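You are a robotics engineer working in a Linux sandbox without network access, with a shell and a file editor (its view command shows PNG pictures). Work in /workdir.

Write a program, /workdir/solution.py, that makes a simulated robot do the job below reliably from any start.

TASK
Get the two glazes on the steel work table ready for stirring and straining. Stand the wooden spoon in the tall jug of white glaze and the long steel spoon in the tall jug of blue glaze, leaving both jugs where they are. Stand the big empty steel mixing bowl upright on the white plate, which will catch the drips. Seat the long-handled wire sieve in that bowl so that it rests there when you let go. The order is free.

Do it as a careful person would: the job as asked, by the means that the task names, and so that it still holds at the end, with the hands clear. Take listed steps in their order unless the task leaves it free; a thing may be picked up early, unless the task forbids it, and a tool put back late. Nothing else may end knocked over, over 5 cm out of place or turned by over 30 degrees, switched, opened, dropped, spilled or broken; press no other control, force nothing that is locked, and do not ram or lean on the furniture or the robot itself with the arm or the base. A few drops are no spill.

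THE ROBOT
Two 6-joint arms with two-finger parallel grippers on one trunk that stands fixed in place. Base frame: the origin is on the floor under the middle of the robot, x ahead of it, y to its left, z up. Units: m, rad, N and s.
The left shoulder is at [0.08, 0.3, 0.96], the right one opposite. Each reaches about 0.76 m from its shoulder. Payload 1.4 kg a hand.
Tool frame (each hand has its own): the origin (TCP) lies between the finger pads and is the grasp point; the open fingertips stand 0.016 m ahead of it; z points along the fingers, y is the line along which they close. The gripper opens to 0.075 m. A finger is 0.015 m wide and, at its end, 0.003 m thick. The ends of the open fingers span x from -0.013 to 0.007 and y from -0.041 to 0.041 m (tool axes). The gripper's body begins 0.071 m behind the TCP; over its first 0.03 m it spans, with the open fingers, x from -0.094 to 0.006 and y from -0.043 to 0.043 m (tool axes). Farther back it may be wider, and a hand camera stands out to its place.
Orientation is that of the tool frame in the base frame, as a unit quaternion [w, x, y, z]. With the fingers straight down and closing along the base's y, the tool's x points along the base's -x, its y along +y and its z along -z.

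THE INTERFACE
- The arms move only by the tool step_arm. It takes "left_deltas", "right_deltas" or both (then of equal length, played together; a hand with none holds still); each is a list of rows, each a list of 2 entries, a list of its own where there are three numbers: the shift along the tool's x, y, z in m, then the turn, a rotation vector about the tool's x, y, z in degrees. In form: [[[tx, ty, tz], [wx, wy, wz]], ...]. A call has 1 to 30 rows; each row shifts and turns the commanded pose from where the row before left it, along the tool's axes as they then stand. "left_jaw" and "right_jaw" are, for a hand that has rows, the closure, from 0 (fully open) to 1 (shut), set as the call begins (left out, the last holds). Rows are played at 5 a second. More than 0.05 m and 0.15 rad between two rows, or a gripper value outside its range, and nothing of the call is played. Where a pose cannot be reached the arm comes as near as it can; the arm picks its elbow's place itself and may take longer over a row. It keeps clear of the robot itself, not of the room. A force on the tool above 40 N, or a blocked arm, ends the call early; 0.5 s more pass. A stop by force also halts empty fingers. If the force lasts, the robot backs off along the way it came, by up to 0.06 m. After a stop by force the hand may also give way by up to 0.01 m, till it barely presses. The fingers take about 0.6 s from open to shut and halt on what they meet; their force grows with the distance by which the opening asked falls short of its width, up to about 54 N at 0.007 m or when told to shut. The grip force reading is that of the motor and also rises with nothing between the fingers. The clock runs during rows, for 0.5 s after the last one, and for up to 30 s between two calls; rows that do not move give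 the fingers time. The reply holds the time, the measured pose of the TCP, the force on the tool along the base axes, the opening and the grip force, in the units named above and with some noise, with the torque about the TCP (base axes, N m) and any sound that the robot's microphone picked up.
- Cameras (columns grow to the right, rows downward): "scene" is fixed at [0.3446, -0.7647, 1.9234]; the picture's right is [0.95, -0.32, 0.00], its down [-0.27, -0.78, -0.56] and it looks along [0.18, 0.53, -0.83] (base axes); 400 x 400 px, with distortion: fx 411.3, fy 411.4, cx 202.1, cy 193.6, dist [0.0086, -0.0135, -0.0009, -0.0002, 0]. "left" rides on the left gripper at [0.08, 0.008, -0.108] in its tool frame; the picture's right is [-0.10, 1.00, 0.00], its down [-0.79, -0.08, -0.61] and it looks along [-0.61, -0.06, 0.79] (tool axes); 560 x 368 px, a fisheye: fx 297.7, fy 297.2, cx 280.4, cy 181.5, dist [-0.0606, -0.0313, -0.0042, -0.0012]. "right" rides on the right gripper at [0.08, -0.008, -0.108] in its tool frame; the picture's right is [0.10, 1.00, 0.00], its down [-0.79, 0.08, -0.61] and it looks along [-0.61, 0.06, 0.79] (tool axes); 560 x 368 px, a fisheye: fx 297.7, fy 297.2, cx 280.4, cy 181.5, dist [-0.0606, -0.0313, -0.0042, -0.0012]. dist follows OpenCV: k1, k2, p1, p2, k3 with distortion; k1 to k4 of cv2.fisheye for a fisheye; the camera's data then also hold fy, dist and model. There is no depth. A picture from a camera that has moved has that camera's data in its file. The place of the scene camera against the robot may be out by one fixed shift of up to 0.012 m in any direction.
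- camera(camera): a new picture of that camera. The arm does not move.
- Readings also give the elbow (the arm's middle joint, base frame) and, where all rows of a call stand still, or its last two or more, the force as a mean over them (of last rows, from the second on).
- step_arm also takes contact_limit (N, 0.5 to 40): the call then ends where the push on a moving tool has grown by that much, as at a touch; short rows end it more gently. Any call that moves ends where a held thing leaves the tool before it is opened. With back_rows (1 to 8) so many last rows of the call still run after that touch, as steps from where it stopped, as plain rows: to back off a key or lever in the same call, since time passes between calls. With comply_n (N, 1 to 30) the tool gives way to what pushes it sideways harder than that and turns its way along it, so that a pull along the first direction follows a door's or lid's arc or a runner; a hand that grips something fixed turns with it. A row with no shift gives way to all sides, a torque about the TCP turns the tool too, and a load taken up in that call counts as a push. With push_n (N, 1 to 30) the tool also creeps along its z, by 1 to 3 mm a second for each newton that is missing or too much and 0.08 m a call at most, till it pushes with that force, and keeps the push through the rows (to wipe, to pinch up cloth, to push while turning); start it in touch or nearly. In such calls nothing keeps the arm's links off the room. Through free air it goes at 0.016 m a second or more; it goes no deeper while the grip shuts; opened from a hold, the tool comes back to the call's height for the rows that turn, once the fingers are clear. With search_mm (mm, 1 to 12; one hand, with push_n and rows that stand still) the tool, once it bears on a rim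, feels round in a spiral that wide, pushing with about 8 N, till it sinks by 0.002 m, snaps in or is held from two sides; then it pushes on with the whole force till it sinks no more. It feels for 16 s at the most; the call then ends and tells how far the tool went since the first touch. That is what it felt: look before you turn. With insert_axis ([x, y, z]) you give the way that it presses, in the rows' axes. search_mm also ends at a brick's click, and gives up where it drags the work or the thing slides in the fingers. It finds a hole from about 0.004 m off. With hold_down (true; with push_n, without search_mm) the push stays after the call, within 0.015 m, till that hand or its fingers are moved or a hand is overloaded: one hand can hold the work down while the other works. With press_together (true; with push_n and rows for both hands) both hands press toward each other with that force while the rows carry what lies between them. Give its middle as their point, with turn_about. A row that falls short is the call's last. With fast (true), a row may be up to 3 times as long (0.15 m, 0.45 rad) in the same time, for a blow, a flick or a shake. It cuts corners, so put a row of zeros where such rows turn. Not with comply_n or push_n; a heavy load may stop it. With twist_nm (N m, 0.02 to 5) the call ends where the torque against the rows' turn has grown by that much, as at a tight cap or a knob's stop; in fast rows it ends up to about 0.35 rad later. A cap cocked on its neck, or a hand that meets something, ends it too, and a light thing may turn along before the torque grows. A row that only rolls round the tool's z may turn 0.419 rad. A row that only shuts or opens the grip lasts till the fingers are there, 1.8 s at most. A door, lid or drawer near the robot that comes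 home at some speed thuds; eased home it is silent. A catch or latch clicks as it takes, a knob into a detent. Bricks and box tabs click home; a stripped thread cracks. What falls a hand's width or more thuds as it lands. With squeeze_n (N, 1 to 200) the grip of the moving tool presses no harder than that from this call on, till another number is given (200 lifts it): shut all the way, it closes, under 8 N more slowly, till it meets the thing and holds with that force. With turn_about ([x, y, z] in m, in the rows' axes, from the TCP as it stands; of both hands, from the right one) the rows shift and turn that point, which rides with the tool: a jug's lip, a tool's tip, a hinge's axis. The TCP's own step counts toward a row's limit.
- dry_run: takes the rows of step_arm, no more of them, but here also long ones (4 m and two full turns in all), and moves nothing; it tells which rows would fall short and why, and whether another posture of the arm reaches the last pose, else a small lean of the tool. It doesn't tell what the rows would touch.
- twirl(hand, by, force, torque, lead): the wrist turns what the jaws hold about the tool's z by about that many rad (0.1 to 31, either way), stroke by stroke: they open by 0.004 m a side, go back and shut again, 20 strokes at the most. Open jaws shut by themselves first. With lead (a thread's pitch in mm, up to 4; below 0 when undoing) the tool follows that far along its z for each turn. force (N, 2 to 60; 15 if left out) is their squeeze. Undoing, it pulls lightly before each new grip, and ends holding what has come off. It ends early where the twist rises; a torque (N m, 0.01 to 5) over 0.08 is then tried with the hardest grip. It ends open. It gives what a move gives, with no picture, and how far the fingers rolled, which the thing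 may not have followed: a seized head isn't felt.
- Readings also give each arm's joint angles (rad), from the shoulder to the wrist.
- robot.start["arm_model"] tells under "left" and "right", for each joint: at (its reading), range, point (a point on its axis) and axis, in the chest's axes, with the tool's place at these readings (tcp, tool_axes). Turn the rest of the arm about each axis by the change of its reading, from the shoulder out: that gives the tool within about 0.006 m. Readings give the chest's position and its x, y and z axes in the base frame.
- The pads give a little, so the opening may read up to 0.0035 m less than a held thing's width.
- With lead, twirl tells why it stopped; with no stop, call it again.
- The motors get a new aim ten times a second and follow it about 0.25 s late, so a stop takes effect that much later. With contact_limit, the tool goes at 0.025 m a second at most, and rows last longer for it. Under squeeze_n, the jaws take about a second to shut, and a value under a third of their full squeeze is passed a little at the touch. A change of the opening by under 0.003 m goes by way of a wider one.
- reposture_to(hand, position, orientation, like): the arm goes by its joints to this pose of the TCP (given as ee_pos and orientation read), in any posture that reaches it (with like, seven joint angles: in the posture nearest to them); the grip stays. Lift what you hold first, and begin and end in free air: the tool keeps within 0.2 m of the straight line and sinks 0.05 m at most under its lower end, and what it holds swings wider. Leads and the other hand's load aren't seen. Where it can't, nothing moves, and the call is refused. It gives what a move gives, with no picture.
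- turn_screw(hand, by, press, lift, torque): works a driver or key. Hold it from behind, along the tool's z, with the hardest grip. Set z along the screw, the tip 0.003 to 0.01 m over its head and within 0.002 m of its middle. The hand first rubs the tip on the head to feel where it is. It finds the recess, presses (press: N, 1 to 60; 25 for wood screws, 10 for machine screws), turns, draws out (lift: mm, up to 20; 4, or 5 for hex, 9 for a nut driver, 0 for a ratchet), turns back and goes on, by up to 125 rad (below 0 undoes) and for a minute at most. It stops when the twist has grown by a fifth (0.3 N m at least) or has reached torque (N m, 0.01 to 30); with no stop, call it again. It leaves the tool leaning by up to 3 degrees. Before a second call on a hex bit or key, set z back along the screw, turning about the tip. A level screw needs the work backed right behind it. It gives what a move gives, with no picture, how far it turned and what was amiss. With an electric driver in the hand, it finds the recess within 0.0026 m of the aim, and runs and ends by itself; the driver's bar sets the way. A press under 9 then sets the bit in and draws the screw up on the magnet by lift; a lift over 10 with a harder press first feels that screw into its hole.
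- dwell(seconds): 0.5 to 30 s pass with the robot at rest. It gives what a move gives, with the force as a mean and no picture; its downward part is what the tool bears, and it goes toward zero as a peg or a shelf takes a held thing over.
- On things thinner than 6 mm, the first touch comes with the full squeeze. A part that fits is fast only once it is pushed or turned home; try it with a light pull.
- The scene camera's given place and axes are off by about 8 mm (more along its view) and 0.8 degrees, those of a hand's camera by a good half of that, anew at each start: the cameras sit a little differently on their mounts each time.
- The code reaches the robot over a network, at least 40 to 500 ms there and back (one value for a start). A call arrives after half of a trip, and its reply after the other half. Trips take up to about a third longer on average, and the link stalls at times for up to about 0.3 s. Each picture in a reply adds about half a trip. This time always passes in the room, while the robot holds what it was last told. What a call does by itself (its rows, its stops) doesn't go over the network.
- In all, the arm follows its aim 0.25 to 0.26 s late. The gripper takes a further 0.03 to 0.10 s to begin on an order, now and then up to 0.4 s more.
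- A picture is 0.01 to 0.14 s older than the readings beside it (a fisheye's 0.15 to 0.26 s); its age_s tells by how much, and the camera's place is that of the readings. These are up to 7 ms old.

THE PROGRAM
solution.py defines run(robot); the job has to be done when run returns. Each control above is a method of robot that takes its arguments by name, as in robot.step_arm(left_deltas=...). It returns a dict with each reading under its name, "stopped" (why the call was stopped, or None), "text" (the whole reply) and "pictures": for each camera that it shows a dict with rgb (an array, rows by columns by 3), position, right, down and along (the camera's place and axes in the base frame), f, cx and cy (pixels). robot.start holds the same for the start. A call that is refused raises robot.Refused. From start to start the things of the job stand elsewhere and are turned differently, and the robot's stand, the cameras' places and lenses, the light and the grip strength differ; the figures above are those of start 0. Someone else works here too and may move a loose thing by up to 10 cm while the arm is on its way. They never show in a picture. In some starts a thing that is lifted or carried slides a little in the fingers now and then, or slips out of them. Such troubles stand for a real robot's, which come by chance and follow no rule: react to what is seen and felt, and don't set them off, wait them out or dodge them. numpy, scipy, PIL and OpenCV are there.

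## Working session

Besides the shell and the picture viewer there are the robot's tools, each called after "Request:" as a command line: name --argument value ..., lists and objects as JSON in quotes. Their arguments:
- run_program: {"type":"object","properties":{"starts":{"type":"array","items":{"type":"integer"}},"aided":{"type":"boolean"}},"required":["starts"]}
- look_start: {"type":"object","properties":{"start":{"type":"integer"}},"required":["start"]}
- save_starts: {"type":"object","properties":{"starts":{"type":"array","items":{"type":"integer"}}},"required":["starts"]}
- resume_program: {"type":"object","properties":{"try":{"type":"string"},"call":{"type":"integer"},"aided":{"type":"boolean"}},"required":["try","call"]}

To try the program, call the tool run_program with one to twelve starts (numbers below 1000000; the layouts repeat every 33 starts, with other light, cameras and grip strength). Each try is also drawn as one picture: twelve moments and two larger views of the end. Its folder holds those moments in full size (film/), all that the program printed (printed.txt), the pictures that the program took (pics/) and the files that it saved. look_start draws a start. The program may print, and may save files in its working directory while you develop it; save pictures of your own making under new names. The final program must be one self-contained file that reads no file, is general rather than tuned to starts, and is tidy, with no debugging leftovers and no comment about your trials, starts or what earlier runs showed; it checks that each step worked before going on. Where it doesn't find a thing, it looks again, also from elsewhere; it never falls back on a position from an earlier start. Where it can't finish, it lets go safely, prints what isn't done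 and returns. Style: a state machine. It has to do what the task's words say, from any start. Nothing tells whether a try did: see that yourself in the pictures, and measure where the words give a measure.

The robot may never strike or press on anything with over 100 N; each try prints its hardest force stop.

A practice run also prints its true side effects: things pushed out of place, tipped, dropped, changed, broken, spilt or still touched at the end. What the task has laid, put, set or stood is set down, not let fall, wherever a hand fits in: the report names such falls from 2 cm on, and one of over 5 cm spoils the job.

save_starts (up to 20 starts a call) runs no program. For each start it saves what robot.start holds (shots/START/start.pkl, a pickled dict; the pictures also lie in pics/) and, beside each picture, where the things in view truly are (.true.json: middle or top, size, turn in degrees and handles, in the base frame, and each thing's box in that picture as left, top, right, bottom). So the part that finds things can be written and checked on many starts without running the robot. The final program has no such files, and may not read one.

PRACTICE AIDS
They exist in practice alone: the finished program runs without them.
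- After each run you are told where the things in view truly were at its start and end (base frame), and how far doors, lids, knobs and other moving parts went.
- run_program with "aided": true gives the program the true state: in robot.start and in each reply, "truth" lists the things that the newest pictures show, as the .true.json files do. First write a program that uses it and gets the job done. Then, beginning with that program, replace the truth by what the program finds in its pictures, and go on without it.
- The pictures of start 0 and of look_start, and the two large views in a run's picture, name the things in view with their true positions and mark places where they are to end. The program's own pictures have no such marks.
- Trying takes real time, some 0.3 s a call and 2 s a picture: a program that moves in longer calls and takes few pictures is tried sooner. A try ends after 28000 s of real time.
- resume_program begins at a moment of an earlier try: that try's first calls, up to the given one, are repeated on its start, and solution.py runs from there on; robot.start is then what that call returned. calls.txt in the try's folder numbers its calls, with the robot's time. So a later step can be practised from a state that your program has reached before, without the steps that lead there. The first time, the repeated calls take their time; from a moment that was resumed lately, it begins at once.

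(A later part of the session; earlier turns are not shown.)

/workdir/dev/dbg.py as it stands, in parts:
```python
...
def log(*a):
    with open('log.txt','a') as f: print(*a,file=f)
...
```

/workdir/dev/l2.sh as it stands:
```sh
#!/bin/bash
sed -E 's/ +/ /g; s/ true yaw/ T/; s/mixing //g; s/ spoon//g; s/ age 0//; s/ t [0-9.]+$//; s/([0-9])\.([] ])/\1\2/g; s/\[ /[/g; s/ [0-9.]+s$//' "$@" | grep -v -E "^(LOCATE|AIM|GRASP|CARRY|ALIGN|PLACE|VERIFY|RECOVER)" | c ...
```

Request:
run_program --starts '[66,67,70,71,79,82,88,89,92,97,126,131]' --aided true

```text
start 66: the program ran to its end; ended at 1059 s after 516 calls; force stops 0; side effects: bowl large was dropped, not set down; picture: runs/017_start66/film.png
truly, at the start (base frame, m): wooden spoon middle [0.46, -0.43, 0.908], turned 90.0 degrees; white glaze jug middle [0.482, -0.201, 1.002], turned -75.0 degrees; griddle stand middle [-1.065, -0.272, 0.325], turned 90.0 degrees; serving spoon middle [0.52, -0.45, 0.911], turned 90.0 degrees; blue glaze jug middle [0.492, -0.068, 1.0], turned 16.0 degrees; steel mixing bowl middle [0.65, -0.45, 0.962], turned 90.0 degrees; plate top [0.515, 0.16, 0.905], turned 90.0 degrees; sieve middle [0.479, 0.481, 0.946], turned 95.0 degrees; white plate middle [0.515, 0.16, 0.913], turned 90.0 degrees; teal gel colour middle [0.478, -0.647, 0.956], turned 85.0 degrees; large sponge crumb middle [0.492, 0.012, 0.904], turned 110.0 degrees; lid middle [0.478, -0.647, 1.008], turned 85.0 degrees; egg yellow gel colour middle [0.49, -0.699, 0.956], turned 100.0 degrees; lid middle [0.49, -0.699, 1.008], turned 100.0 degrees; white gel colour middle [0.478, -0.751, 0.956], turned 115.0 degrees; lid middle [0.478, -0.751, 1.008], turned 115.0 degrees
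truly, at the end (base frame, m): wooden spoon middle [0.442, -0.233, 1.051], turned 18.0 degrees; white glaze jug middle [0.482, -0.201, 1.002], turned -75.0 degrees; griddle stand middle [-1.065, -0.272, 0.325], turned 90.0 degrees; serving spoon middle [0.475, -0.086, 1.035], turned 38.0 degrees; blue glaze jug middle [0.492, -0.068, 1.0], turned 16.0 degrees; steel mixing bowl middle [0.496, 0.108, 0.979], turned 126.0 degrees; sieve middle [0.479, 0.481, 0.946], turned 95.0 degrees; lid middle [0.478, -0.649, 1.008], turned 85.0 degrees; lid middle [0.49, -0.699, 1.008], turned 100.0 degrees; teal gel colour middle [0.478, -0.649, 0.956], turned 85.0 degrees; lid middle [0.478, -0.751, 1.008], turned 115.0 degrees
ALIGN: the mixing bowl has slipped out
LOCATE: the mixing bowl is nowhere to be seen
AIM: the wooden spoon is not where it was
CARRY: stopped in row 13 (right hand): the held thing left the tool; the commanded pose is now the measured one
CARRY: the wooden spoon has slipped out
CARRY: stopped in row 13 (right hand): the held thing left the tool; the commanded pose is now the measured one
LOCATE: the mixing bowl is nowhere to be seen
LOCATE: the mixing bowl is nowhere to be seen
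Not done: the mixing bowl is not seen on the plate.
Not done: the sieve is not seen in the mixing bowl.

start 67: the program ran to its end; ended at 824 s after 424 calls; force stops 0; side effects: none; picture: runs/017_start67/film.png
truly, at the start (base frame, m): wooden spoon middle [0.51, -0.38, 0.908], turned 90.0 degrees; white glaze jug middle [0.532, -0.151, 1.002], turned -75.0 degrees; serving spoon middle [0.57, -0.4, 0.911], turned 90.0 degrees; blue glaze jug middle [0.542, -0.018, 1.0], turned 16.0 degrees; steel mixing bowl middle [0.7, -0.4, 0.962], turned 90.0 degrees; plate top [0.565, 0.21, 0.905], turned 90.0 degrees; sieve middle [0.484, 0.547, 0.946], turned 147.0 degrees; teal gel colour middle [0.528, -0.597, 0.956], turned 85.0 degrees; white plate middle [0.565, 0.21, 0.913], turned 90.0 degrees; egg yellow gel colour middle [0.54, -0.649, 0.956], turned 100.0 degrees; lid middle [0.528, -0.597, 1.008], turned 85.0 degrees; white gel colour middle [0.528, -0.701, 0.956], turned 115.0 degrees; lid middle [0.54, -0.649, 1.008], turned 100.0 degrees; lid middle [0.528, -0.701, 1.008], turned 115.0 degrees; large sponge crumb middle [0.542, 0.062, 0.904], turned 110.0 degrees; red rubber spatula middle [0.584, -0.817, 1.02], turned 101.0 degrees
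truly, at the end (base frame, m): wooden spoon middle [0.494, -0.169, 1.049], turned -2.0 degrees; white glaze jug middle [0.532, -0.151, 1.002], turned -75.0 degrees; serving spoon middle [0.522, -0.034, 1.035], turned 28.0 degrees; blue glaze jug middle [0.542, -0.018, 1.0], turned 16.0 degrees; steel mixing bowl middle [0.564, 0.212, 0.967], turned 120.0 degrees; sieve middle [0.49, 0.23, 0.99], turned 171.0 degrees; lid middle [0.528, -0.597, 1.008], turned 85.0 degrees; lid middle [0.54, -0.649, 1.008], turned 100.0 degrees; lid middle [0.528, -0.701, 1.008], turned 115.0 degrees; teal gel colour middle [0.528, -0.597, 0.956], turned 85.0 degrees
CARRY: the steel spoon has slipped out
LOCATE: the steel spoon is nowhere to be seen
LOCATE: the steel spoon is nowhere to be seen
Not done: the steel spoon is not seen in the blue jug.

start 70: the program ran to its end; ended at 526 s after 291 calls; force stops 0; side effects: none; picture: runs/017_start70/film.png
truly, at the start (base frame, m): wooden spoon middle [0.46, -0.43, 0.908], turned 90.0 degrees; white glaze jug middle [0.482, -0.201, 1.002], turned -75.0 degrees; serving spoon middle [0.52, -0.45, 0.911], turned 90.0 degrees; blue glaze jug middle [0.492, -0.068, 1.0], turned 16.0 degrees; steel mixing bowl middle [0.65, -0.45, 0.962], turned 90.0 degrees; plate top [0.515, 0.16, 0.905], turned 90.0 degrees; sieve middle [0.514, 0.494, 0.946], turned 85.0 degrees; white plate middle [0.515, 0.16, 0.913], turned 90.0 degrees; teal gel colour middle [0.478, -0.647, 0.956], turned 85.0 degrees; large sponge crumb middle [0.492, 0.012, 0.904], turned 110.0 degrees; lid middle [0.478, -0.647, 1.008], turned 85.0 degrees; egg yellow gel colour middle [0.49, -0.699, 0.956], turned 100.0 degrees; lid middle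 [0.49, -0.699, 1.008], turned 100.0 degrees; white gel colour middle [0.478, -0.751, 0.956], turned 115.0 degrees; lid middle [0.478, -0.751, 1.008], turned 115.0 degrees
truly, at the end (base frame, m): wooden spoon middle [0.443, -0.22, 1.049], turned -5.0 degrees; white glaze jug middle [0.482, -0.201, 1.002], turned -75.0 degrees; serving spoon middle [0.536, -0.051, 1.03], turned -155.0 degrees; blue glaze jug middle [0.492, -0.068, 1.0], turned 16.0 degrees; steel mixing bowl middle [0.517, 0.164, 0.967], turned 138.0 degrees; plate top [0.515, 0.16, 0.905], turned 90.0 degrees; sieve middle [0.469, 0.228, 0.991], turned 132.0 degrees; lid middle [0.478, -0.647, 1.008], turned 85.0 degrees; lid middle [0.49, -0.699, 1.008], turned 100.0 degrees; teal gel colour middle [0.478, -0.647, 0.956], turned 85.0 degrees; lid middle [0.478, -0.751, 1.008], turned 115.0 degrees

start 71: the program ran to its end; ended at 546 s after 262 calls; force stops 0; side effects: none; picture: runs/017_start71/film.png
truly, at the start (base frame, m): wooden spoon middle [0.51, -0.43, 0.908], turned 90.0 degrees; white glaze jug middle [0.532, -0.201, 1.002], turned -75.0 degrees; serving spoon middle [0.57, -0.45, 0.911], turned 90.0 degrees; blue glaze jug middle [0.542, -0.068, 1.0], turned 16.0 degrees; steel mixing bowl middle [0.7, -0.45, 0.962], turned 90.0 degrees; plate top [0.565, 0.16, 0.905], turned 90.0 degrees; sieve middle [0.572, 0.506, 0.946], turned 178.0 degrees; white plate middle [0.565, 0.16, 0.913], turned 90.0 degrees; teal gel colour middle [0.528, -0.647, 0.956], turned 85.0 degrees; lid middle [0.528, -0.647, 1.008], turned 85.0 degrees; egg yellow gel colour middle [0.54, -0.699, 0.956], turned 100.0 degrees; white gel colour middle [0.528, -0.751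, 0.956], turned 115.0 degrees; lid middle [0.54, -0.699, 1.008], turned 100.0 degrees; lid middle [0.528, -0.751, 1.008], turned 115.0 degrees; red rubber spatula middle [0.584, -0.867, 1.02], turned 101.0 degrees
truly, at the end (base frame, m): wooden spoon middle [0.495, -0.226, 1.048], turned 1.0 degrees; white glaze jug middle [0.532, -0.201, 1.002], turned -75.0 degrees; serving spoon middle [0.585, -0.039, 1.033], turned -143.0 degrees; blue glaze jug middle [0.542, -0.068, 1.0], turned 16.0 degrees; steel mixing bowl middle [0.564, 0.167, 0.967], turned 125.0 degrees; plate top [0.565, 0.16, 0.905], turned 90.0 degrees; sieve middle [0.508, 0.226, 0.991], turned 134.0 degrees; lid middle [0.528, -0.647, 1.008], turned 85.0 degrees; lid middle [0.54, -0.699, 1.008], turned 100.0 degrees

start 79: the program ran to its end; ended at 908 s after 505 calls; force stops 0; side effects: sieve on the floor; picture: runs/017_start79/film.png
truly, at the start (base frame, m): wooden spoon middle [0.46, -0.38, 0.908], turned 90.0 degrees; white glaze jug middle [0.482, -0.151, 1.002], turned -75.0 degrees; serving spoon middle [0.52, -0.4, 0.911], turned 90.0 degrees; blue glaze jug middle [0.492, -0.018, 1.0], turned 16.0 degrees; steel mixing bowl middle [0.65, -0.4, 0.962], turned 90.0 degrees; sieve middle [0.483, 0.527, 0.946], turned -91.0 degrees; teal gel colour middle [0.478, -0.597, 0.956], turned 85.0 degrees; white plate middle [0.515, 0.21, 0.913], turned 90.0 degrees; egg yellow gel colour middle [0.49, -0.649, 0.956], turned 100.0 degrees; lid middle [0.478, -0.597, 1.008], turned 85.0 degrees; white gel colour middle [0.478, -0.701, 0.956], turned 115.0 degrees; lid middle [0.49, -0.649, 1.008], turned 100.0 degrees; lid middle [0.478, -0.701, 1.008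], turned 115.0 degrees; red rubber spatula middle [0.534, -0.817, 1.02], turned 101.0 degrees; utensil crock middle [0.54, -0.84, 0.98], turned 90.0 degrees
truly, at the end (base frame, m): wooden spoon middle [0.433, -0.143, 1.049], turned -1.0 degrees; white glaze jug middle [0.472, -0.122, 1.002], turned -76.0 degrees; serving spoon middle [0.599, -0.293, 0.911], turned 150.0 degrees; blue glaze jug middle [0.492, -0.018, 1.0], turned 16.0 degrees; steel mixing bowl middle [0.518, 0.222, 0.967], turned 131.0 degrees; sieve middle [0.49, 0.778, 0.029], turned -152.0 degrees; lid middle [0.478, -0.597, 1.008], turned 85.0 degrees; lid middle [0.49, -0.649, 1.008], turned 100.0 degrees; lid middle [0.478, -0.701, 1.008], turned 115.0 degrees; teal gel colour middle [0.478, -0.597, 0.956], turned 85.0 degrees; egg yellow gel colour middle [0.49, -0.649, 0.956], turned 100.0 degrees
CARRY: stopped in row 11 (right hand): the held thing left the tool; the commanded pose is now the measured one
APPROACH: no way to take hold of the steel spoon
APPROACH: no way to take hold of the steel spoon
APPROACH: no way to take hold of the steel spoon
AIM: the sieve is not where it was
ALIGN: the mixing bowl is not where it was
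LOCATE: the sieve is nowhere to be seen
APPROACH: no way to take hold of the steel spoon
APPROACH: no way to take hold of the steel spoon
APPROACH: no way to take hold of the steel spoon
APPROACH: no way to take hold of the steel spoon
LOCATE: the sieve is nowhere to be seen
Not done: the steel spoon is not seen in the blue jug.
Not done: the sieve is not seen in the mixing bowl.

start 82: the program ran to its end; ended at 937 s after 430 calls; force stops 0; side effects: serving spoon on the floor; picture: runs/017_start82/film.png
truly, at the start (base frame, m): wooden spoon middle [0.46, -0.43, 0.908], turned 90.0 degrees; white glaze jug middle [0.482, -0.201, 1.002], turned -75.0 degrees; serving spoon middle [0.52, -0.45, 0.911], turned 90.0 degrees; blue glaze jug middle [0.492, -0.068, 1.0], turned 16.0 degrees; steel mixing bowl middle [0.65, -0.45, 0.962], turned 90.0 degrees; plate top [0.515, 0.16, 0.905], turned 90.0 degrees; sieve middle [0.517, 0.498, 0.946], turned -91.0 degrees; white plate middle [0.515, 0.16, 0.913], turned 90.0 degrees; teal gel colour middle [0.478, -0.647, 0.956], turned 85.0 degrees; large sponge crumb middle [0.492, 0.012, 0.904], turned 110.0 degrees; lid middle [0.478, -0.647, 1.008], turned 85.0 degrees; egg yellow gel colour middle [0.49, -0.699, 0.956], turned 100.0 degrees; lid middle [0.49, -0.699, 1.008], turned 100.0 degrees; white gel colour middle [0.478, -0.751, 0.956], turned 115.0 degrees; lid middle [0.478, -0.751, 1.008], turned 115.0 degrees
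truly, at the end (base frame, m): wooden spoon middle [0.446, -0.215, 1.048], turned 1.0 degrees; white glaze jug middle [0.482, -0.201, 1.002], turned -75.0 degrees; serving spoon middle [0.408, -0.069, 0.011], turned 144.0 degrees; blue glaze jug middle [0.492, -0.068, 1.0], turned 16.0 degrees; steel mixing bowl middle [0.517, 0.161, 0.967], turned 151.0 degrees; plate top [0.515, 0.16, 0.905], turned 90.0 degrees; sieve middle [0.46, 0.212, 0.99], turned 146.0 degrees; lid middle [0.478, -0.647, 1.008], turned 85.0 degrees; lid middle [0.49, -0.699, 1.008], turned 100.0 degrees; teal gel colour middle [0.478, -0.647, 0.956], turned 85.0 degrees; lid middle [0.478, -0.751, 1.008], turned 115.0 degrees
CARRY: stopped in row 13 (right hand): the held thing left the tool; the commanded pose is now the measured one
ALIGN: stopped in row 6 (right hand): the held thing left the tool; the commanded pose is now the measured one
LOCATE: the steel spoon is nowhere to be seen
LOCATE: the steel spoon is nowhere to be seen
Not done: the steel spoon is not seen in the blue jug.

start 88: the program ran to its end; ended at 986 s after 552 calls; force stops 0; side effects: none; picture: runs/017_start88/film.png
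truly, at the start (base frame, m): wooden spoon middle [0.46, -0.38, 0.908], turned 90.0 degrees; white glaze jug middle [0.482, -0.151, 1.002], turned -75.0 degrees; serving spoon middle [0.52, -0.4, 0.911], turned 90.0 degrees; blue glaze jug middle [0.492, -0.018, 1.0], turned 16.0 degrees; steel mixing bowl middle [0.65, -0.4, 0.962], turned 90.0 degrees; plate top [0.515, 0.21, 0.905], turned 90.0 degrees; sieve middle [0.477, 0.522, 0.946], turned 86.0 degrees; teal gel colour middle [0.478, -0.597, 0.956], turned 85.0 degrees; white plate middle [0.515, 0.21, 0.913], turned 90.0 degrees; egg yellow gel colour middle [0.49, -0.649, 0.956], turned 100.0 degrees; white gel colour middle [0.478, -0.701, 0.956], turned 115.0 degrees; lid middle [0.478, -0.597, 1.008], turned 85.0 degrees; lid middle [0.49, -0.649, 1.008], turned 100.0 degrees; lid middle [0.478, -0.701, 1.008], turned 115.0 degrees; red rubber spatula middle [0.534, -0.817, 1.02], turned 101.0 degrees; utensil crock middle [0.54, -0.84, 0.98], turned 90.0 degrees
truly, at the end (base frame, m): wooden spoon middle [0.511, -0.154, 1.037], turned -165.0 degrees; white glaze jug middle [0.48, -0.139, 1.002], turned -61.0 degrees; serving spoon middle [0.496, -0.046, 1.034], turned 72.0 degrees; blue glaze jug middle [0.492, -0.018, 1.0], turned 16.0 degrees; steel mixing bowl middle [0.506, 0.224, 0.967], turned 107.0 degrees; plate top [0.515, 0.21, 0.905], turned 90.0 degrees; sieve middle [0.477, 0.522, 0.946], turned 86.0 degrees; lid middle [0.478, -0.597, 1.008], turned 85.0 degrees; lid middle [0.49, -0.649, 1.008], turned 100.0 degrees; lid middle [0.478, -0.701, 1.008], turned 115.0 degrees; teal gel colour middle [0.478, -0.597, 0.956], turned 85.0 degrees
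CARRY: no way to set the wooden spoon down as it is held
ALIGN: no way to set the wooden spoon down as it is held
GRASP: the fingers have not shut on the wooden spoon
CARRY: stopped in row 13 (right hand): the held thing left the tool; the commanded pose is now the measured one
CARRY: the steel spoon has slipped out
APPROACH: no way to take hold of the sieve
APPROACH: no way to take hold of the sieve
APPROACH: no way to take hold of the sieve
APPROACH: no way to take hold of the sieve
APPROACH: no way to take hold of the sieve
APPROACH: no way to take hold of the sieve
APPROACH: no way to take hold of the sieve
APPROACH: no way to take hold of the sieve
Not done: the sieve is not seen in the mixing bowl.

start 89: the program ran to its end; ended at 940 s after 544 calls; force stops 0; side effects: none; picture: runs/017_start89/film.png
truly, at the start (base frame, m): wooden spoon middle [0.46, -0.43, 0.908], turned 90.0 degrees; white glaze jug middle [0.482, -0.201, 1.002], turned -75.0 degrees; serving spoon middle [0.52, -0.45, 0.911], turned 90.0 degrees; blue glaze jug middle [0.492, -0.068, 1.0], turned 16.0 degrees; steel mixing bowl middle [0.65, -0.45, 0.962], turned 90.0 degrees; plate top [0.515, 0.16, 0.905], turned 90.0 degrees; sieve middle [0.527, 0.495, 0.946], turned 89.0 degrees; white plate middle [0.515, 0.16, 0.913], turned 90.0 degrees; teal gel colour middle [0.478, -0.647, 0.956], turned 85.0 degrees; large sponge crumb middle [0.492, 0.012, 0.904], turned 110.0 degrees; lid middle [0.478, -0.647, 1.008], turned 85.0 degrees; egg yellow gel colour middle [0.49, -0.699, 0.956], turned 100.0 degrees; lid middle [0.49, -0.699, 1.008], turned 100.0 degrees; white gel colour middle [0.478, -0.751, 0.956], turned 115.0 degrees; lid middle [0.478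, -0.751, 1.008], turned 115.0 degrees
truly, at the end (base frame, m): wooden spoon middle [0.486, -0.193, 1.036], turned 11.0 degrees; white glaze jug middle [0.499, -0.177, 1.002], turned -61.0 degrees; serving spoon middle [0.495, -0.033, 1.03], turned -64.0 degrees; blue glaze jug middle [0.492, -0.068, 1.0], turned 16.0 degrees; steel mixing bowl middle [0.517, 0.172, 0.967], turned 155.0 degrees; sieve middle [0.459, 0.225, 0.99], turned 144.0 degrees; lid middle [0.478, -0.647, 1.008], turned 85.0 degrees; lid middle [0.49, -0.699, 1.008], turned 100.0 degrees; teal gel colour middle [0.478, -0.647, 0.956], turned 85.0 degrees; lid middle [0.478, -0.751, 1.008], turned 115.0 degrees; egg yellow gel colour middle [0.49, -0.699, 0.956], turned 100.0 degrees
truly, parts that move: blender key slides from 0 (shut) to 2 (open) mm: -0 at the start, -0 to -0 on the way, -0 at the end
AIM: the mixing bowl is not where it was
CARRY: stopped in row 9 (right hand): the held thing left the tool; the commanded pose is now the measured one
LOCATE: the wooden spoon is nowhere to be seen
LOCATE: the wooden spoon is nowhere to be seen
LOCATE: the wooden spoon is nowhere to be seen
Not done: the wooden spoon is not seen in the white jug.

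start 92: the program ran to its end; ended at 576 s after 297 calls; force stops 0; side effects: none; picture: runs/017_start92/film.png
truly, at the start (base frame, m): wooden spoon middle [0.46, -0.43, 0.908], turned 90.0 degrees; white glaze jug middle [0.482, -0.201, 1.002], turned -75.0 degrees; serving spoon middle [0.52, -0.45, 0.911], turned 90.0 degrees; blue glaze jug middle [0.492, -0.068, 1.0], turned 16.0 degrees; steel mixing bowl middle [0.65, -0.45, 0.962], turned 90.0 degrees; plate top [0.515, 0.16, 0.905], turned 90.0 degrees; sieve middle [0.495, 0.484, 0.946], turned 95.0 degrees; white plate middle [0.515, 0.16, 0.913], turned 90.0 degrees; teal gel colour middle [0.478, -0.647, 0.956], turned 85.0 degrees; large sponge crumb middle [0.492, 0.012, 0.904], turned 110.0 degrees; lid middle [0.478, -0.647, 1.008], turned 85.0 degrees; egg yellow gel colour middle [0.49, -0.699, 0.956], turned 100.0 degrees; lid middle [0.49, -0.699, 1.008], turned 100.0 degrees; white gel colour middle [0.478, -0.751, 0.956], turned 115.0 degrees; lid middle [0.478, -0.751, 1.008], turned 115.0 degrees
truly, at the end (base frame, m): wooden spoon middle [0.532, -0.237, 1.05], turned 145.0 degrees; white glaze jug middle [0.485, -0.199, 1.002], turned -65.0 degrees; serving spoon middle [0.539, -0.046, 1.032], turned -149.0 degrees; blue glaze jug middle [0.492, -0.068, 1.0], turned 16.0 degrees; steel mixing bowl middle [0.52, 0.16, 0.967], turned 121.0 degrees; plate top [0.515, 0.16, 0.905], turned 90.0 degrees; sieve middle [0.47, 0.222, 0.991], turned 134.0 degrees; lid middle [0.478, -0.647, 1.008], turned 85.0 degrees; lid middle [0.49, -0.699, 1.008], turned 100.0 degrees; teal gel colour middle [0.478, -0.647, 0.956], turned 85.0 degrees

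start 97: the program ran to its end; ended at 714 s after 405 calls; force stops 0; side effects: none; picture: runs/017_start97/film.png
truly, at the start (base frame, m): wooden spoon middle [0.46, -0.43, 0.908], turned 90.0 degrees; white glaze jug middle [0.482, -0.201, 1.002], turned -75.0 degrees; griddle stand middle [-1.065, -0.272, 0.325], turned 90.0 degrees; serving spoon middle [0.52, -0.45, 0.911], turned 90.0 degrees; blue glaze jug middle [0.492, -0.068, 1.0], turned 16.0 degrees; steel mixing bowl middle [0.65, -0.45, 0.962], turned 90.0 degrees; plate top [0.515, 0.16, 0.905], turned 90.0 degrees; sieve middle [0.477, 0.489, 0.946], turned 94.0 degrees; white plate middle [0.515, 0.16, 0.913], turned 90.0 degrees; teal gel colour middle [0.478, -0.647, 0.956], turned 85.0 degrees; large sponge crumb middle [0.492, 0.012, 0.904], turned 110.0 degrees; lid middle [0.478, -0.647, 1.008], turned 85.0 degrees; egg yellow gel colour middle [0.49, -0.699, 0.956], turned 100.0 degrees; lid middle [0.49, -0.699, 1.008], turned 100.0 degrees; white gel colour middle [0.478, -0.751, 0.956], turned 115.0 degrees; lid middle [0.478, -0.751, 1.008], turned 115.0 degrees
truly, at the end (base frame, m): wooden spoon middle [0.442, -0.228, 1.05], turned 10.0 degrees; white glaze jug middle [0.482, -0.201, 1.002], turned -75.0 degrees; griddle stand middle [-1.065, -0.272, 0.325], turned 90.0 degrees; serving spoon middle [0.506, -0.137, 1.019], turned 0.0 degrees; blue glaze jug middle [0.492, -0.068, 1.0], turned 16.0 degrees; steel mixing bowl middle [0.513, 0.172, 0.967], turned 123.0 degrees; plate top [0.515, 0.16, 0.905], turned 90.0 degrees; sieve middle [0.467, 0.232, 0.99], turned 134.0 degrees; lid middle [0.478, -0.647, 1.008], turned 85.0 degrees; lid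 middle [0.49, -0.699, 1.008], turned 100.0 degrees; teal gel colour middle [0.478, -0.647, 0.956], turned 85.0 degrees; lid middle [0.478, -0.751, 1.008], turned 115.0 degrees
ALIGN: the white jug is not where it was
CARRY: stopped in row 24 (right hand): the held thing left the tool; the commanded pose is now the measured one

start 126: the program ran to its end; ended at 957 s after 489 calls; force stops 0; side effects: sieve on the floor; picture: runs/017_start126/film.png
truly, at the start (base frame, m): wooden spoon middle [0.41, -0.48, 0.908], turned 90.0 degrees; white glaze jug middle [0.432, -0.251, 1.002], turned -75.0 degrees; griddle stand middle [-1.115, -0.322, 0.325], turned 90.0 degrees; serving spoon middle [0.667, -0.401, 0.911], turned -3.0 degrees; blue glaze jug middle [0.442, -0.118, 1.0], turned 16.0 degrees; steel mixing bowl middle [0.66, -0.531, 0.962], turned -3.0 degrees; plate top [0.465, 0.11, 0.905], turned 90.0 degrees; sieve middle [0.48, 0.44, 0.946], turned -180.0 degrees; teal gel colour middle [0.428, -0.697, 0.956], turned 85.0 degrees; white plate middle [0.465, 0.11, 0.913], turned 90.0 degrees; lid middle [0.428, -0.697, 1.008], turned 85.0 degrees; egg yellow gel colour middle [0.44, -0.749, 0.956], turned 100.0 degrees; white gel colour middle [0.428, -0.801, 0.956], turned 115.0 degrees; lid middle [0.44, -0.749, 1.008], turned 100.0 degrees; lid middle [0.428, -0.801, 1.008], turned 115.0 degrees; red rubber spatula middle [0.484, -0.917, 1.02], turned 101.0 degrees
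truly, at the end (base frame, m): wooden spoon middle [0.422, -0.286, 1.037], turned 28.0 degrees; white glaze jug middle [0.432, -0.251, 1.002], turned -75.0 degrees; griddle stand middle [-1.115, -0.322, 0.325], turned 90.0 degrees; serving spoon middle [0.491, -0.109, 1.031], turned -168.0 degrees; blue glaze jug middle [0.442, -0.117, 1.0], turned 16.0 degrees; steel mixing bowl middle [0.462, 0.117, 0.967], turned 65.0 degrees; plate top [0.465, 0.11, 0.905], turned 90.0 degrees; lid middle [0.428, -0.697, 1.008], turned 85.0 degrees; lid middle [0.44, -0.749, 1.008], turned 100.0 degrees; teal gel colour middle [0.428, -0.697, 0.956], turned 85.0 degrees
truly, parts that move: glucose pump slides from 0 (shut) to 22 (open) mm: -0 at the start, -0 to -0 on the way, -0 at the end
CARRY: stopped in row 15 (right hand): the held thing left the tool; the commanded pose is now the measured one
CARRY: the sieve has slipped out
LOCATE: the sieve is nowhere to be seen
LOCATE: the sieve is nowhere to be seen
LOCATE: the sieve is nowhere to be seen
Not done: the sieve is not seen in the mixing bowl.

start 131: the program ran to its end; ended at 571 s after 276 calls; force stops 0; side effects: none; picture: runs/017_start131/film.png
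truly, at the start (base frame, m): wooden spoon middle [0.41, -0.28, 0.908], turned 90.0 degrees; white glaze jug middle [0.432, -0.051, 1.002], turned -75.0 degrees; griddle stand middle [-1.115, -0.122, 0.325], turned 90.0 degrees; serving spoon middle [0.649, -0.202, 0.911], turned 2.0 degrees; blue glaze jug middle [0.442, 0.082, 1.0], turned 16.0 degrees; steel mixing bowl middle [0.654, -0.332, 0.962], turned 2.0 degrees; plate top [0.465, 0.31, 0.905], turned 90.0 degrees; sieve middle [0.48, 0.64, 0.946], turned -180.0 degrees; teal gel colour middle [0.428, -0.497, 0.956], turned 85.0 degrees; egg yellow gel colour middle [0.44, -0.549, 0.956], turned 100.0 degrees; lid middle [0.428, -0.497, 1.008], turned 85.0 degrees; white gel colour middle [0.428, -0.601, 0.956], turned 115.0 degrees; lid middle [0.44, -0.549, 1.008], turned 100.0 degrees; lid middle [0.428, -0.601, 1.008], turned 115.0 degrees; white plate middle [0.465, 0.31, 0.913], turned 90.0 degrees; red rubber spatula middle [0.484, -0.717, 1.02], turned 101.0 degrees
truly, at the end (base frame, m): wooden spoon middle [0.403, -0.101, 1.05], turned 14.0 degrees; white glaze jug middle [0.432, -0.051, 1.002], turned -75.0 degrees; griddle stand middle [-1.115, -0.122, 0.325], turned 90.0 degrees; serving spoon middle [0.423, 0.065, 1.035], turned 35.0 degrees; blue glaze jug middle [0.442, 0.082, 1.0], turned 16.0 degrees; steel mixing bowl middle [0.464, 0.316, 0.967], turned 71.0 degrees; plate top [0.465, 0.31, 0.905], turned 90.0 degrees; sieve middle [0.406, 0.266, 0.99], turned -142.0 degrees; lid middle [0.428, -0.497, 1.008], turned 85.0 degrees; lid middle [0.44, -0.549, 1.008], turned 100.0 degrees; lid middle [0.428, -0.601, 1.008], turned 115.0 degrees; teal gel colour middle [0.428,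 -0.497, 0.956], turned 85.0 degrees; red rubber spatula middle [0.484, -0.717, 1.02], turned 101.0 degrees; egg yellow gel colour middle [0.44, -0.549, 0.956], turned 100.0 degrees; white gel colour middle [0.428, -0.601, 0.956], turned 115.0 degrees; white rubber spatula middle [0.497, -0.763, 1.02], turned 99.0 degrees
```

```bash
cd /workdir/dev; cat > l3.sh <<'E'
#!/bin/bash
# log excerpt: run from-pattern count
./l2.sh ../runs/$1/log.txt | sed -E 's/ at \[[^]]*\] yaw [-0-9]+//; s/stopped in row ([0-9]+) \((right|left) hand\): the held thing left.*/row \1 LEFT TOOL/; s/ h \[[^]]*\]//; s/ seen [0-9]+//; s/ tilt 0//g' | grep -v "^PRINT.*LEFT TOOL" | awk -v p="$2" -v n="$3" '$0~p&&!s{s=1} s&&c<n{print;c++}'
E
chmod +x l3.sh; ./l3.sh 017_start66 "APPROACH bowl" 62; echo; ./l3.sh 017_start82 "APPROACH wooden" 48
```

```text
APPROACH bowl call 46
 plan right direct [-0.105 0.06 0.108] [0.45 0.44 -0.78] [-17 33 46 79 34 -78]
 recheck bowl 0.72 ERR [-0 3 1] T 90
 recheck bowl 0.67 ERR [-2 0 1] T 90
 grip 0.0 -> 0.0135 call 60
 held bowl 0.29 shift [-4 -0 4] turn [-32 1 8] open 0.0048 tilt 23 ERR [11 28 23] T 91 tilt 21
 over change inf [53 16 88 16 7 -57]
 held bowl 0.51 shift [12 5 -2] turn [-14 19 7] open 0.0036 tilt 9 ERR [-12 6 10] T 130 tilt 5
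 recheck plate 1.13 ERR [-5 7 0] T 90
PRINT ALIGN: the bowl has slipped out
 !!MOVED bowl [0.513, 0.125, 1.086] 120.0 7 -> [0.496, 0.108, 0.979] 126.0 19 calls 67 68
 grip 0.05 -> 0.0501 call 68
 search bowl False 0.16 ERR [71 -499 -16] T 126 tilt 19
 search bowl False 0.29 ERR [203 -257 -16] T 126 tilt 19
 search bowl False 0.24 ERR [225 301 -16] T 126 tilt 19
 search bowl False 0.13 ERR [281 -581 -16] T 126 tilt 19
PRINT LOCATE: the bowl is nowhere to be seen
 grip 0.05 -> 0.0498 call 155
APPROACH wooden call 156
 plan right direct [-0.101 0 0.018] [-0.17 -0 -0.98] [-31 46 40 88 -8 56]
 recheck wooden 0.63 ERR [-0 5 0] T 90
 !!MOVED wooden [0.46, -0.43, 0.908] 90.0 0 -> [0.456, -0.46, 0.908] 90.0 0 calls 160 161
 recheck wooden 0.48 None
PRINT AIM: the wooden is not where it was
 grip 0.036 -> 0.036 call 164
 search wooden True 0.70 ERR [1 4 0] T 90
APPROACH wooden call 179
 plan right direct [-0.09 0 0.019] [-0.34 -0 -0.94] [-30 41 48 80 -17 56]
 recheck wooden 0.62 ERR [-0 2 0] T 90
 recheck wooden 0.68 ERR [-1 4 0] T 90
 grip 0.0 -> 0.0111 call 194
 STOP 195 row 13 LEFT TOOL
 grip 0.036 -> 0.036 call 196
 search wooden True 0.71 ERR [2 2 0] T 90 tilt 13
APPROACH wooden call 211
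 plan right direct [-0.09 0 0.019] [-0.34 -0 -0.94] [-30 44 43 82 -17 55]
 recheck wooden 0.64 ERR [0 1 0] T 90 tilt 13
 recheck wooden 0.70 ERR [-1 3 0] T 90 tilt 13
 grip 0.0 -> 0.0111 call 223
PRINT CARRY: the wooden has slipped out
 grip 0.036 -> 0.036 call 225
 search wooden True 0.71 ERR [1 3 0] T 92 tilt 13
APPROACH wooden call 240
 plan right direct [-0.09 0 0.02] [-0.34 -0.05 -0.94] [-30 43 45 78 -15 53]
 recheck wooden 0.68 ERR [1 2 0] T 92 tilt 13
 recheck wooden 0.68 ERR [0 3 0] T 92 tilt 13
 grip 0.0 -> 0.0111 call 253
 held wooden 0.20 shift [-2 2 -1] turn [-0 -0 1] open 0.0111 tilt 12 ERR [-1 2 2] T 91 tilt 24
 over change inf [7 -17 139 -59 9 -0]
 held wooden 0.39 shift [-1 1 4] turn [0 -2 -1] open 0.0111 tilt 133 ERR [1 5 7] T 8 tilt 130
 recheck white jug 0.14 ERR [-2 3 -0] T -75
 over change 0.07 [6 -19 139 -55 9 1]
 grip 0.036 -> 0.036 call 267
 standing wooden 0.65 tilt 102 ERR [3 5 -8] T 18 tilt 103
APPROACH steel call 282
 plan right TURN [-0.001 0 0.02 ] [0 -0.1 -0.99] [-13 40 50 82 1 -105]
 recheck steel 0.69 ERR [0 6 -1] T 89 tilt 14
 recheck steel 0.62 ERR [-1 10 -1] T 89 tilt 14
 grip 0.0 -> 0.0087 call 294
TURN steel call 294
 grip 0.036 -> 0.0357 call 296
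 search steel True 0.79 ERR [2 4 -1] T 57 tilt 14

APPROACH wooden call 114
 plan right direct [-0.101 0 0.018] [-0.17 -0 -0.98] [-33 41 48 84 -6 61]
 recheck wooden 0.84 ERR [-3 -5 0] T 90
 recheck wooden 0.81 ERR [-2 -7 0] T 90
 grip 0.0 -> 0.0112 call 125
 held wooden 0.24 shift [2 -0 -1] turn [-1 -0 -3] open 0.0112 tilt 13 ERR [0 -4 2] T 91 tilt 17
 over change inf [25 -23 136 -49 -27 -5]
 held wooden 0.43 shift [4 -1 -2] turn [1 -2 1] open 0.0112 tilt 132 ERR [-1 -1 2] T 20 tilt 135
 recheck white jug 0.58 ERR [-4 -2 -0] T -75
 over change 0.09 [25 -24 134 -44 -27 -5]
 grip 0.036 -> 0.0362 call 140
 standing wooden 0.56 tilt 101 ERR [-7 -5 4] T 1 tilt 108
APPROACH steel call 155
 plan right TURN [-0.026 0 0.019] [0 -0.05 -1 ] [-17 44 43 87 3 -102]
 recheck steel 1.22 ERR [-3 -0 -1] T 90
 recheck steel 1.15 ERR [-2 2 -1] T 90
 grip 0.0 -> 0.0108 call 166
TURN steel call 166
 grip 0.036 -> 0.0358 call 168
 search steel True 0.85 ERR [-4 -1 -1] T 59
APPROACH steel call 183
 plan right direct [-0.096 0 0.018] [0 -0 -1] [-33 37 57 84 2 95]
 recheck steel 1.00 ERR [-3 -8 -1] T 59
 recheck steel 1.06 ERR [-3 -10 -1] T 59
 grip 0.0 -> 0.0164 call 195
 held steel 0.25 shift [0 -0 1] turn [0 -46 2] open 0.0164 tilt 48 ERR [-3 -51 -60] T 59 tilt 5
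 over change inf [28 5 66 53 -2 5]
 held steel 0.49 shift [13 -1 4] turn [1 39 -1] open 0.0164 tilt 94 ERR [-3 -0 -1] T 30 tilt 97
 recheck blue jug 0.30 ERR [-3 -3 0] T 16
 STOP 204 row 6 LEFT TOOL
 !!MOVED steel [0.252, -0.052, 0.091] 69.0 67 -> [0.408, -0.069, 0.011] 144.0 14 calls 204 205
 STOP 205 None [('heard', 'thud')]
 grip 0.036 -> 0.036 call 205
 search steel False 0.49 ERR [-4 -475 900] T 144 tilt 14
 search steel False 0.49 ERR [3 -275 900] T 144 tilt 14
 search steel False 0.50 ERR [3 -276 900] T 144 tilt 14
 standing steel 0.27 tilt 117 ERR [79 -20 1011] T 144 tilt 14
PRINT LOCATE: the steel is nowhere to be seen
 grip 0.036 -> 0.0356 call 292
APPROACH sieve call 293
 plan left TURN [0.2 0 0.059] [0.07 0.17 -0.98] [14 35 50 85 -3 -72]
 recheck sieve 0.86 ERR [-3 -6 1] T -91
 recheck sieve 0.94 ERR [-3 -6 1] T -91
 grip 0.034 -> 0.0336 call 304
TURN sieve call 304
 grip 0.06 -> 0.0596 call 306
 search sieve True 0.69 ERR [-7 -2 1] T -125 tilt 3
APPROACH sieve call 321
```

```bash
cd /workdir/dev; F='grep -v -E "recheck .* ERR|grip 0\.0[3-6]|search .* True|^TURN"'; for a in "67 APPROACH.steel 26" "79 APPROACH.wooden 42" "126 APPROACH.sieve 12" "89 APPROACH.wooden 16" "97 APPROACH.wooden 34"; do set -- $a; echo "== $1"; ./l3.sh 017_start$1 "$2" 200 | eval $F | head -$3; done
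```

```text
== 67
APPROACH steel call 125
 plan right TURN [-0.001 0 0.022] [0.17 -0.17 -0.97] [-10 47 38 85 11 -100]
 grip 0.0 -> 0.0082 call 136
APPROACH steel call 153
 plan right direct [-0.086 0 0.02 ] [0.26 -0 -0.97] [-28 44 47 87 14 91]
 grip 0.0 -> 0.016 call 165
PRINT CARRY: the steel has slipped out
APPROACH steel call 183
 plan right direct [-0.096 0 0.018] [0 -0 -1] [-27 46 40 92 -1 91]
 grip 0.0 -> 0.016 call 195
 held steel 0.26 shift [-1 3 -1] turn [-0 1 -1] open 0.016 tilt 11 ERR [0 3 4] T 62 tilt 26
 over change inf [38 8 100 -27 -24 -3]
 held steel 0.36 shift [1 -3 -3] turn [-0 -3 2] open 0.016 tilt 124 ERR [-3 -2 1] T 37 tilt 127
 over change 0.07 [39 9 101 -30 -25 -6]
 standing steel 0.31 tilt 101 ERR [-13 -1 3] T 28 tilt 107
 search steel False 0.53 ERR [-67 -29 -124] T 28 tilt 107
 standing steel 0.30 tilt 101 ERR [-11 -2 3] T 28 tilt 107
 search steel False 0.59 ERR [-65 -240 -124] T 28 tilt 107
 standing steel 0.34 tilt 102 ERR [-12 -2 3] T 28 tilt 107
 search steel False 0.50 ERR [-65 -399 -124] T 28 tilt 107
 standing steel 0.34 tilt 102 ERR [-13 -2 3] T 28 tilt 107
PRINT LOCATE: the steel is nowhere to be seen
APPROACH sieve call 312
 plan left direct [0.165 0 0.062] [-0.72 -0 -0.69] [54 36 52 86 -46 87]
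 grip 0.0 -> 0.0252 call 328
 held sieve 0.37 shift [2 -1 -8] turn [-0 1 2] open 0.0252 tilt 15 ERR [-3 3 5] T 148 tilt 13
== 79
APPROACH wooden call 91
 plan right direct [-0.101 0 0.018] [-0.17 -0 -0.98] [-25 36 57 82 -11 62]
 grip 0.0 -> 0.0112 call 102
 held wooden 0.20 shift [1 -0 -1] turn [-0 0 0] open 0.0112 tilt 13 ERR [-3 6 0] T 89 tilt 16
 over change inf [32 -19 134 -49 -27 -13]
 held wooden 0.51 shift [-3 3 4] turn [1 -1 1] open 0.0112 tilt 132 ERR [3 -1 1] T 24 tilt 135
 over change 0.06 [31 -21 134 -46 -25 -13]
 standing wooden 0.65 tilt 101 ERR [-4 -1 -4] T 2 tilt 105
APPROACH steel call 131
 plan right direct [-0.086 0 0.019] [-0.26 -0 -0.97] [-21 52 28 93 -16 66]
 grip 0.0 -> 0.016 call 142
 held steel 0.31 shift [40 6 28] turn [0 -47 1] open 0.0158 tilt 52 ERR [22 -4 -95] T 88 tilt 6
 !!MOVED wooden [0.443, -0.174, 1.049] 2.0 105 -> [0.433, -0.143, 1.049] -1.0 105 calls 146 147
 !!MOVED white jug [0.482, -0.151, 1.002] -75.0 0 -> [0.472, -0.122, 1.002] -76.0 0 calls 146 147
 STOP 147 row 11 LEFT TOOL
APPROACH steel call 163
PRINT APPROACH: no way to take hold of the steel
APPROACH steel call 179
PRINT APPROACH: no way to take hold of the steel
APPROACH steel call 195
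PRINT APPROACH: no way to take hold of the steel
APPROACH sieve call 197
 plan left TURN [0.2 0 0.059] [0.07 0.09 -0.99] [20 30 58 84 -3 -68]
APPROACH sieve call 228
 plan left direct [0.165 0 0.062] [-0.72 -0 -0.69] [39 -15 119 26 -9 11]
 recheck sieve 0.32 None
PRINT AIM: the sieve is not where it was
APPROACH sieve call 248
 plan left direct [0.165 0 0.062] [-0.72 -0 -0.69] [39 -15 119 26 -10 12]
 recheck sieve 0.33 None
 grip 0.0 -> 0.0248 call 261
 held sieve 0.42 shift [-0 -2 1] turn [-1 25 2] open 0.0245 tilt 11 ERR [-8 9 -2] T -156 tilt 9
 over change inf [24 -0 82 78 -43 66]
 held sieve 0.39 shift [-0 -0 -5] turn [-0 -3 2] open 0.0245 tilt 29 ERR [-3 13 -3] T 139 tilt 27
 recheck bowl 0.36 None
PRINT ALIGN: the bowl is not where it was
 !!MOVED sieve [0.401, 0.254, 1.134] 139.0 27 -> [0.427, 0.52, 1.025] -156.0 12 calls 269 270
 !!MOVED sieve [0.427, 0.52, 1.025] -156.0 12 -> [0.457, 0.534, 0.947] -158.0 2 calls 270 271
 !!MOVED sieve [0.457, 0.534, 0.947] -158.0 2 -> [0.394, 0.53, 0.907] -88.0 83 calls 271 272
 !!MOVED sieve [0.394, 0.53, 0.907] -88.0 83 -> [0.495, 0.774, 0.06] -147.0 173 calls 272 273
 STOP 273 None [('heard', 'thud')]
 !!MOVED sieve [0.495, 0.774, 0.06] -147.0 173 -> [0.49, 0.778, 0.029] -152.0 174 calls 273 274
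== 126
APPROACH sieve call 274
 plan left direct [0.165 0 0.062] [-0.72 -0 -0.69] [33 -16 119 33 -24 26]
 grip 0.0 -> 0.0254 call 285
PRINT CARRY: the sieve has slipped out
 !!MOVED sieve [0.369, 0.414, 0.914] 156.0 70 -> [0.362, 0.413, 0.913] 93.0 66 calls 286 287
 !!MOVED sieve [0.362, 0.413, 0.913] 93.0 66 -> [0.39, 0.535, 0.125] -162.0 80 calls 287 288
 STOP 288 None [('heard', 'thud')]
 !!MOVED sieve [0.39, 0.535, 0.125] -162.0 80 -> [0.332, 0.734, 0.029] 149.0 174 calls 288 289
 search sieve False 0.23 ERR [312 -270 918] T 149 tilt 174 age 1
 search sieve False 0.28 ERR [378 -402 918] T 149 tilt 174 age 1
 search sieve False 0.28 ERR [525 -288 918] T 149 tilt 174 age 1
 seated 0.23 tilt 23 ERR [179 -527 972] T 149 tilt 174 age 1
== 89
APPROACH wooden call 114
 plan right direct [-0.101 0 0.018] [-0.17 -0 -0.98] [-32 41 48 83 -8 56]
 grip 0.0 -> 0.0112 call 127
 held wooden 0.23 shift [-39 -0 16] turn [0 12 0] open 0.0111 tilt 12 ERR [-3 -38 20] T 91 tilt 13
 over change inf [13 -13 138 -60 -4 -4]
 held wooden 0.30 shift [40 0 -2] turn [-1 -14 1] open 0.0112 tilt 140 ERR [-5 2 10] T 12 tilt 138
 over change 0.21 [16 -25 143 -54 -7 -6]
 held wooden 0.33 shift [0 1 -3] turn [0 -0 -2] open 0.0112 tilt 143 ERR [-5 -1 9] T 13 tilt 141
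 over change 0.03 [15 -25 142 -53 -6 -4]
 standing wooden 0.67 tilt 110 ERR [-2 3 -8] T 11 tilt 110
APPROACH steel call 159
 plan right TURN [-0.001 0 0.019] [0 -0.05 -1 ] [-13 40 51 84 1 -105]
 grip 0.0 -> 0.0083 call 171
APPROACH steel call 188
 plan right direct [-0.096 0 0.018] [0 -0 -1] [-32 37 56 85 0 88]
 grip 0.0 -> 0.0156 call 201
== 97
APPROACH wooden call 86
 plan right direct [-0.101 0 0.019] [-0.26 -0 -0.97] [-31 43 44 87 -10 61]
 grip 0.0 -> 0.0112 call 96
 held wooden 0.25 shift [-19 1 7] turn [-0 3 -1] open 0.0112 tilt 10 ERR [2 -21 3] T 90 tilt 14
 over change inf [3 -22 138 -48 14 8]
 held wooden 0.41 shift [1 2 3] turn [-0 -4 -1] open 0.0112 tilt 134 ERR [2 4 11] T 7 tilt 135
 recheck white jug 0.10 None
PRINT ALIGN: the white jug is not where it was
 !!MOVED wooden [0.363, -0.237, 1.326] 7.0 135 -> [0.482, -0.455, 1.039] 96.0 33 calls 105 106
 !!MOVED wooden [0.482, -0.455, 1.039] 96.0 33 -> [0.456, -0.429, 1.002] 91.0 16 calls 106 107
 !!MOVED wooden [0.456, -0.429, 1.002] 91.0 16 -> [0.458, -0.43, 0.911] 91.0 3 calls 107 108
APPROACH wooden call 138
 plan right direct [-0.101 0 0.019] [-0.26 -0 -0.97] [-31 43 44 86 -10 60]
 grip 0.0 -> 0.0112 call 149
 held wooden 0.22 shift [-38 1 11] turn [-0 2 -1] open 0.0112 tilt 12 ERR [4 -37 5] T 91 tilt 15
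 over change inf [10 -20 147 -62 -0 1]
 held wooden 0.39 shift [7 1 3] turn [-2 -3 -1] open 0.0112 tilt 142 ERR [-7 2 18] T 10 tilt 143
 recheck white jug 0.10 None
 over change 0.22 [11 -24 141 -50 -3 2]
 held wooden 0.40 shift [3 -1 -3] turn [-0 -1 0] open 0.0112 tilt 137 ERR [-4 1 17] T 12 tilt 138
 recheck white jug 0.10 None
 over change 0.04 [11 -24 140 -48 -3 2]
 standing wooden 0.61 tilt 92 ERR [-0 -4 -5] T 10 tilt 104
APPROACH steel call 181
 plan right TURN [-0.026 0 0.02 ] [0 -0.1 -0.99] [-17 45 42 89 4 -103]
 grip 0.0 -> 0.0105 call 192
APPROACH steel call 209
 plan right direct [-0.086 0 0.02 ] [0.26 -0 -0.97] [-37 42 51 89 18 88]
 grip 0.0 -> 0.0161 call 221
 held steel 0.23 shift [-0 2 -1] turn [-1 -41 1] open 0.0161 tilt 44 ERR [-2 -35 -49] T 57 tilt 10
 STOP 226 row 24 LEFT TOOL
 !!MOVED steel [0.535, -0.147, 1.029] 14.0 110 -> [0.506, -0.137, 1.019] 0.0 122 calls 226 227
 search steel False 0.45 ERR [-89 -233 -108] T 0 tilt 122
 search steel False 0.59 ERR [-89 -148 -108] T 0 tilt 122
```

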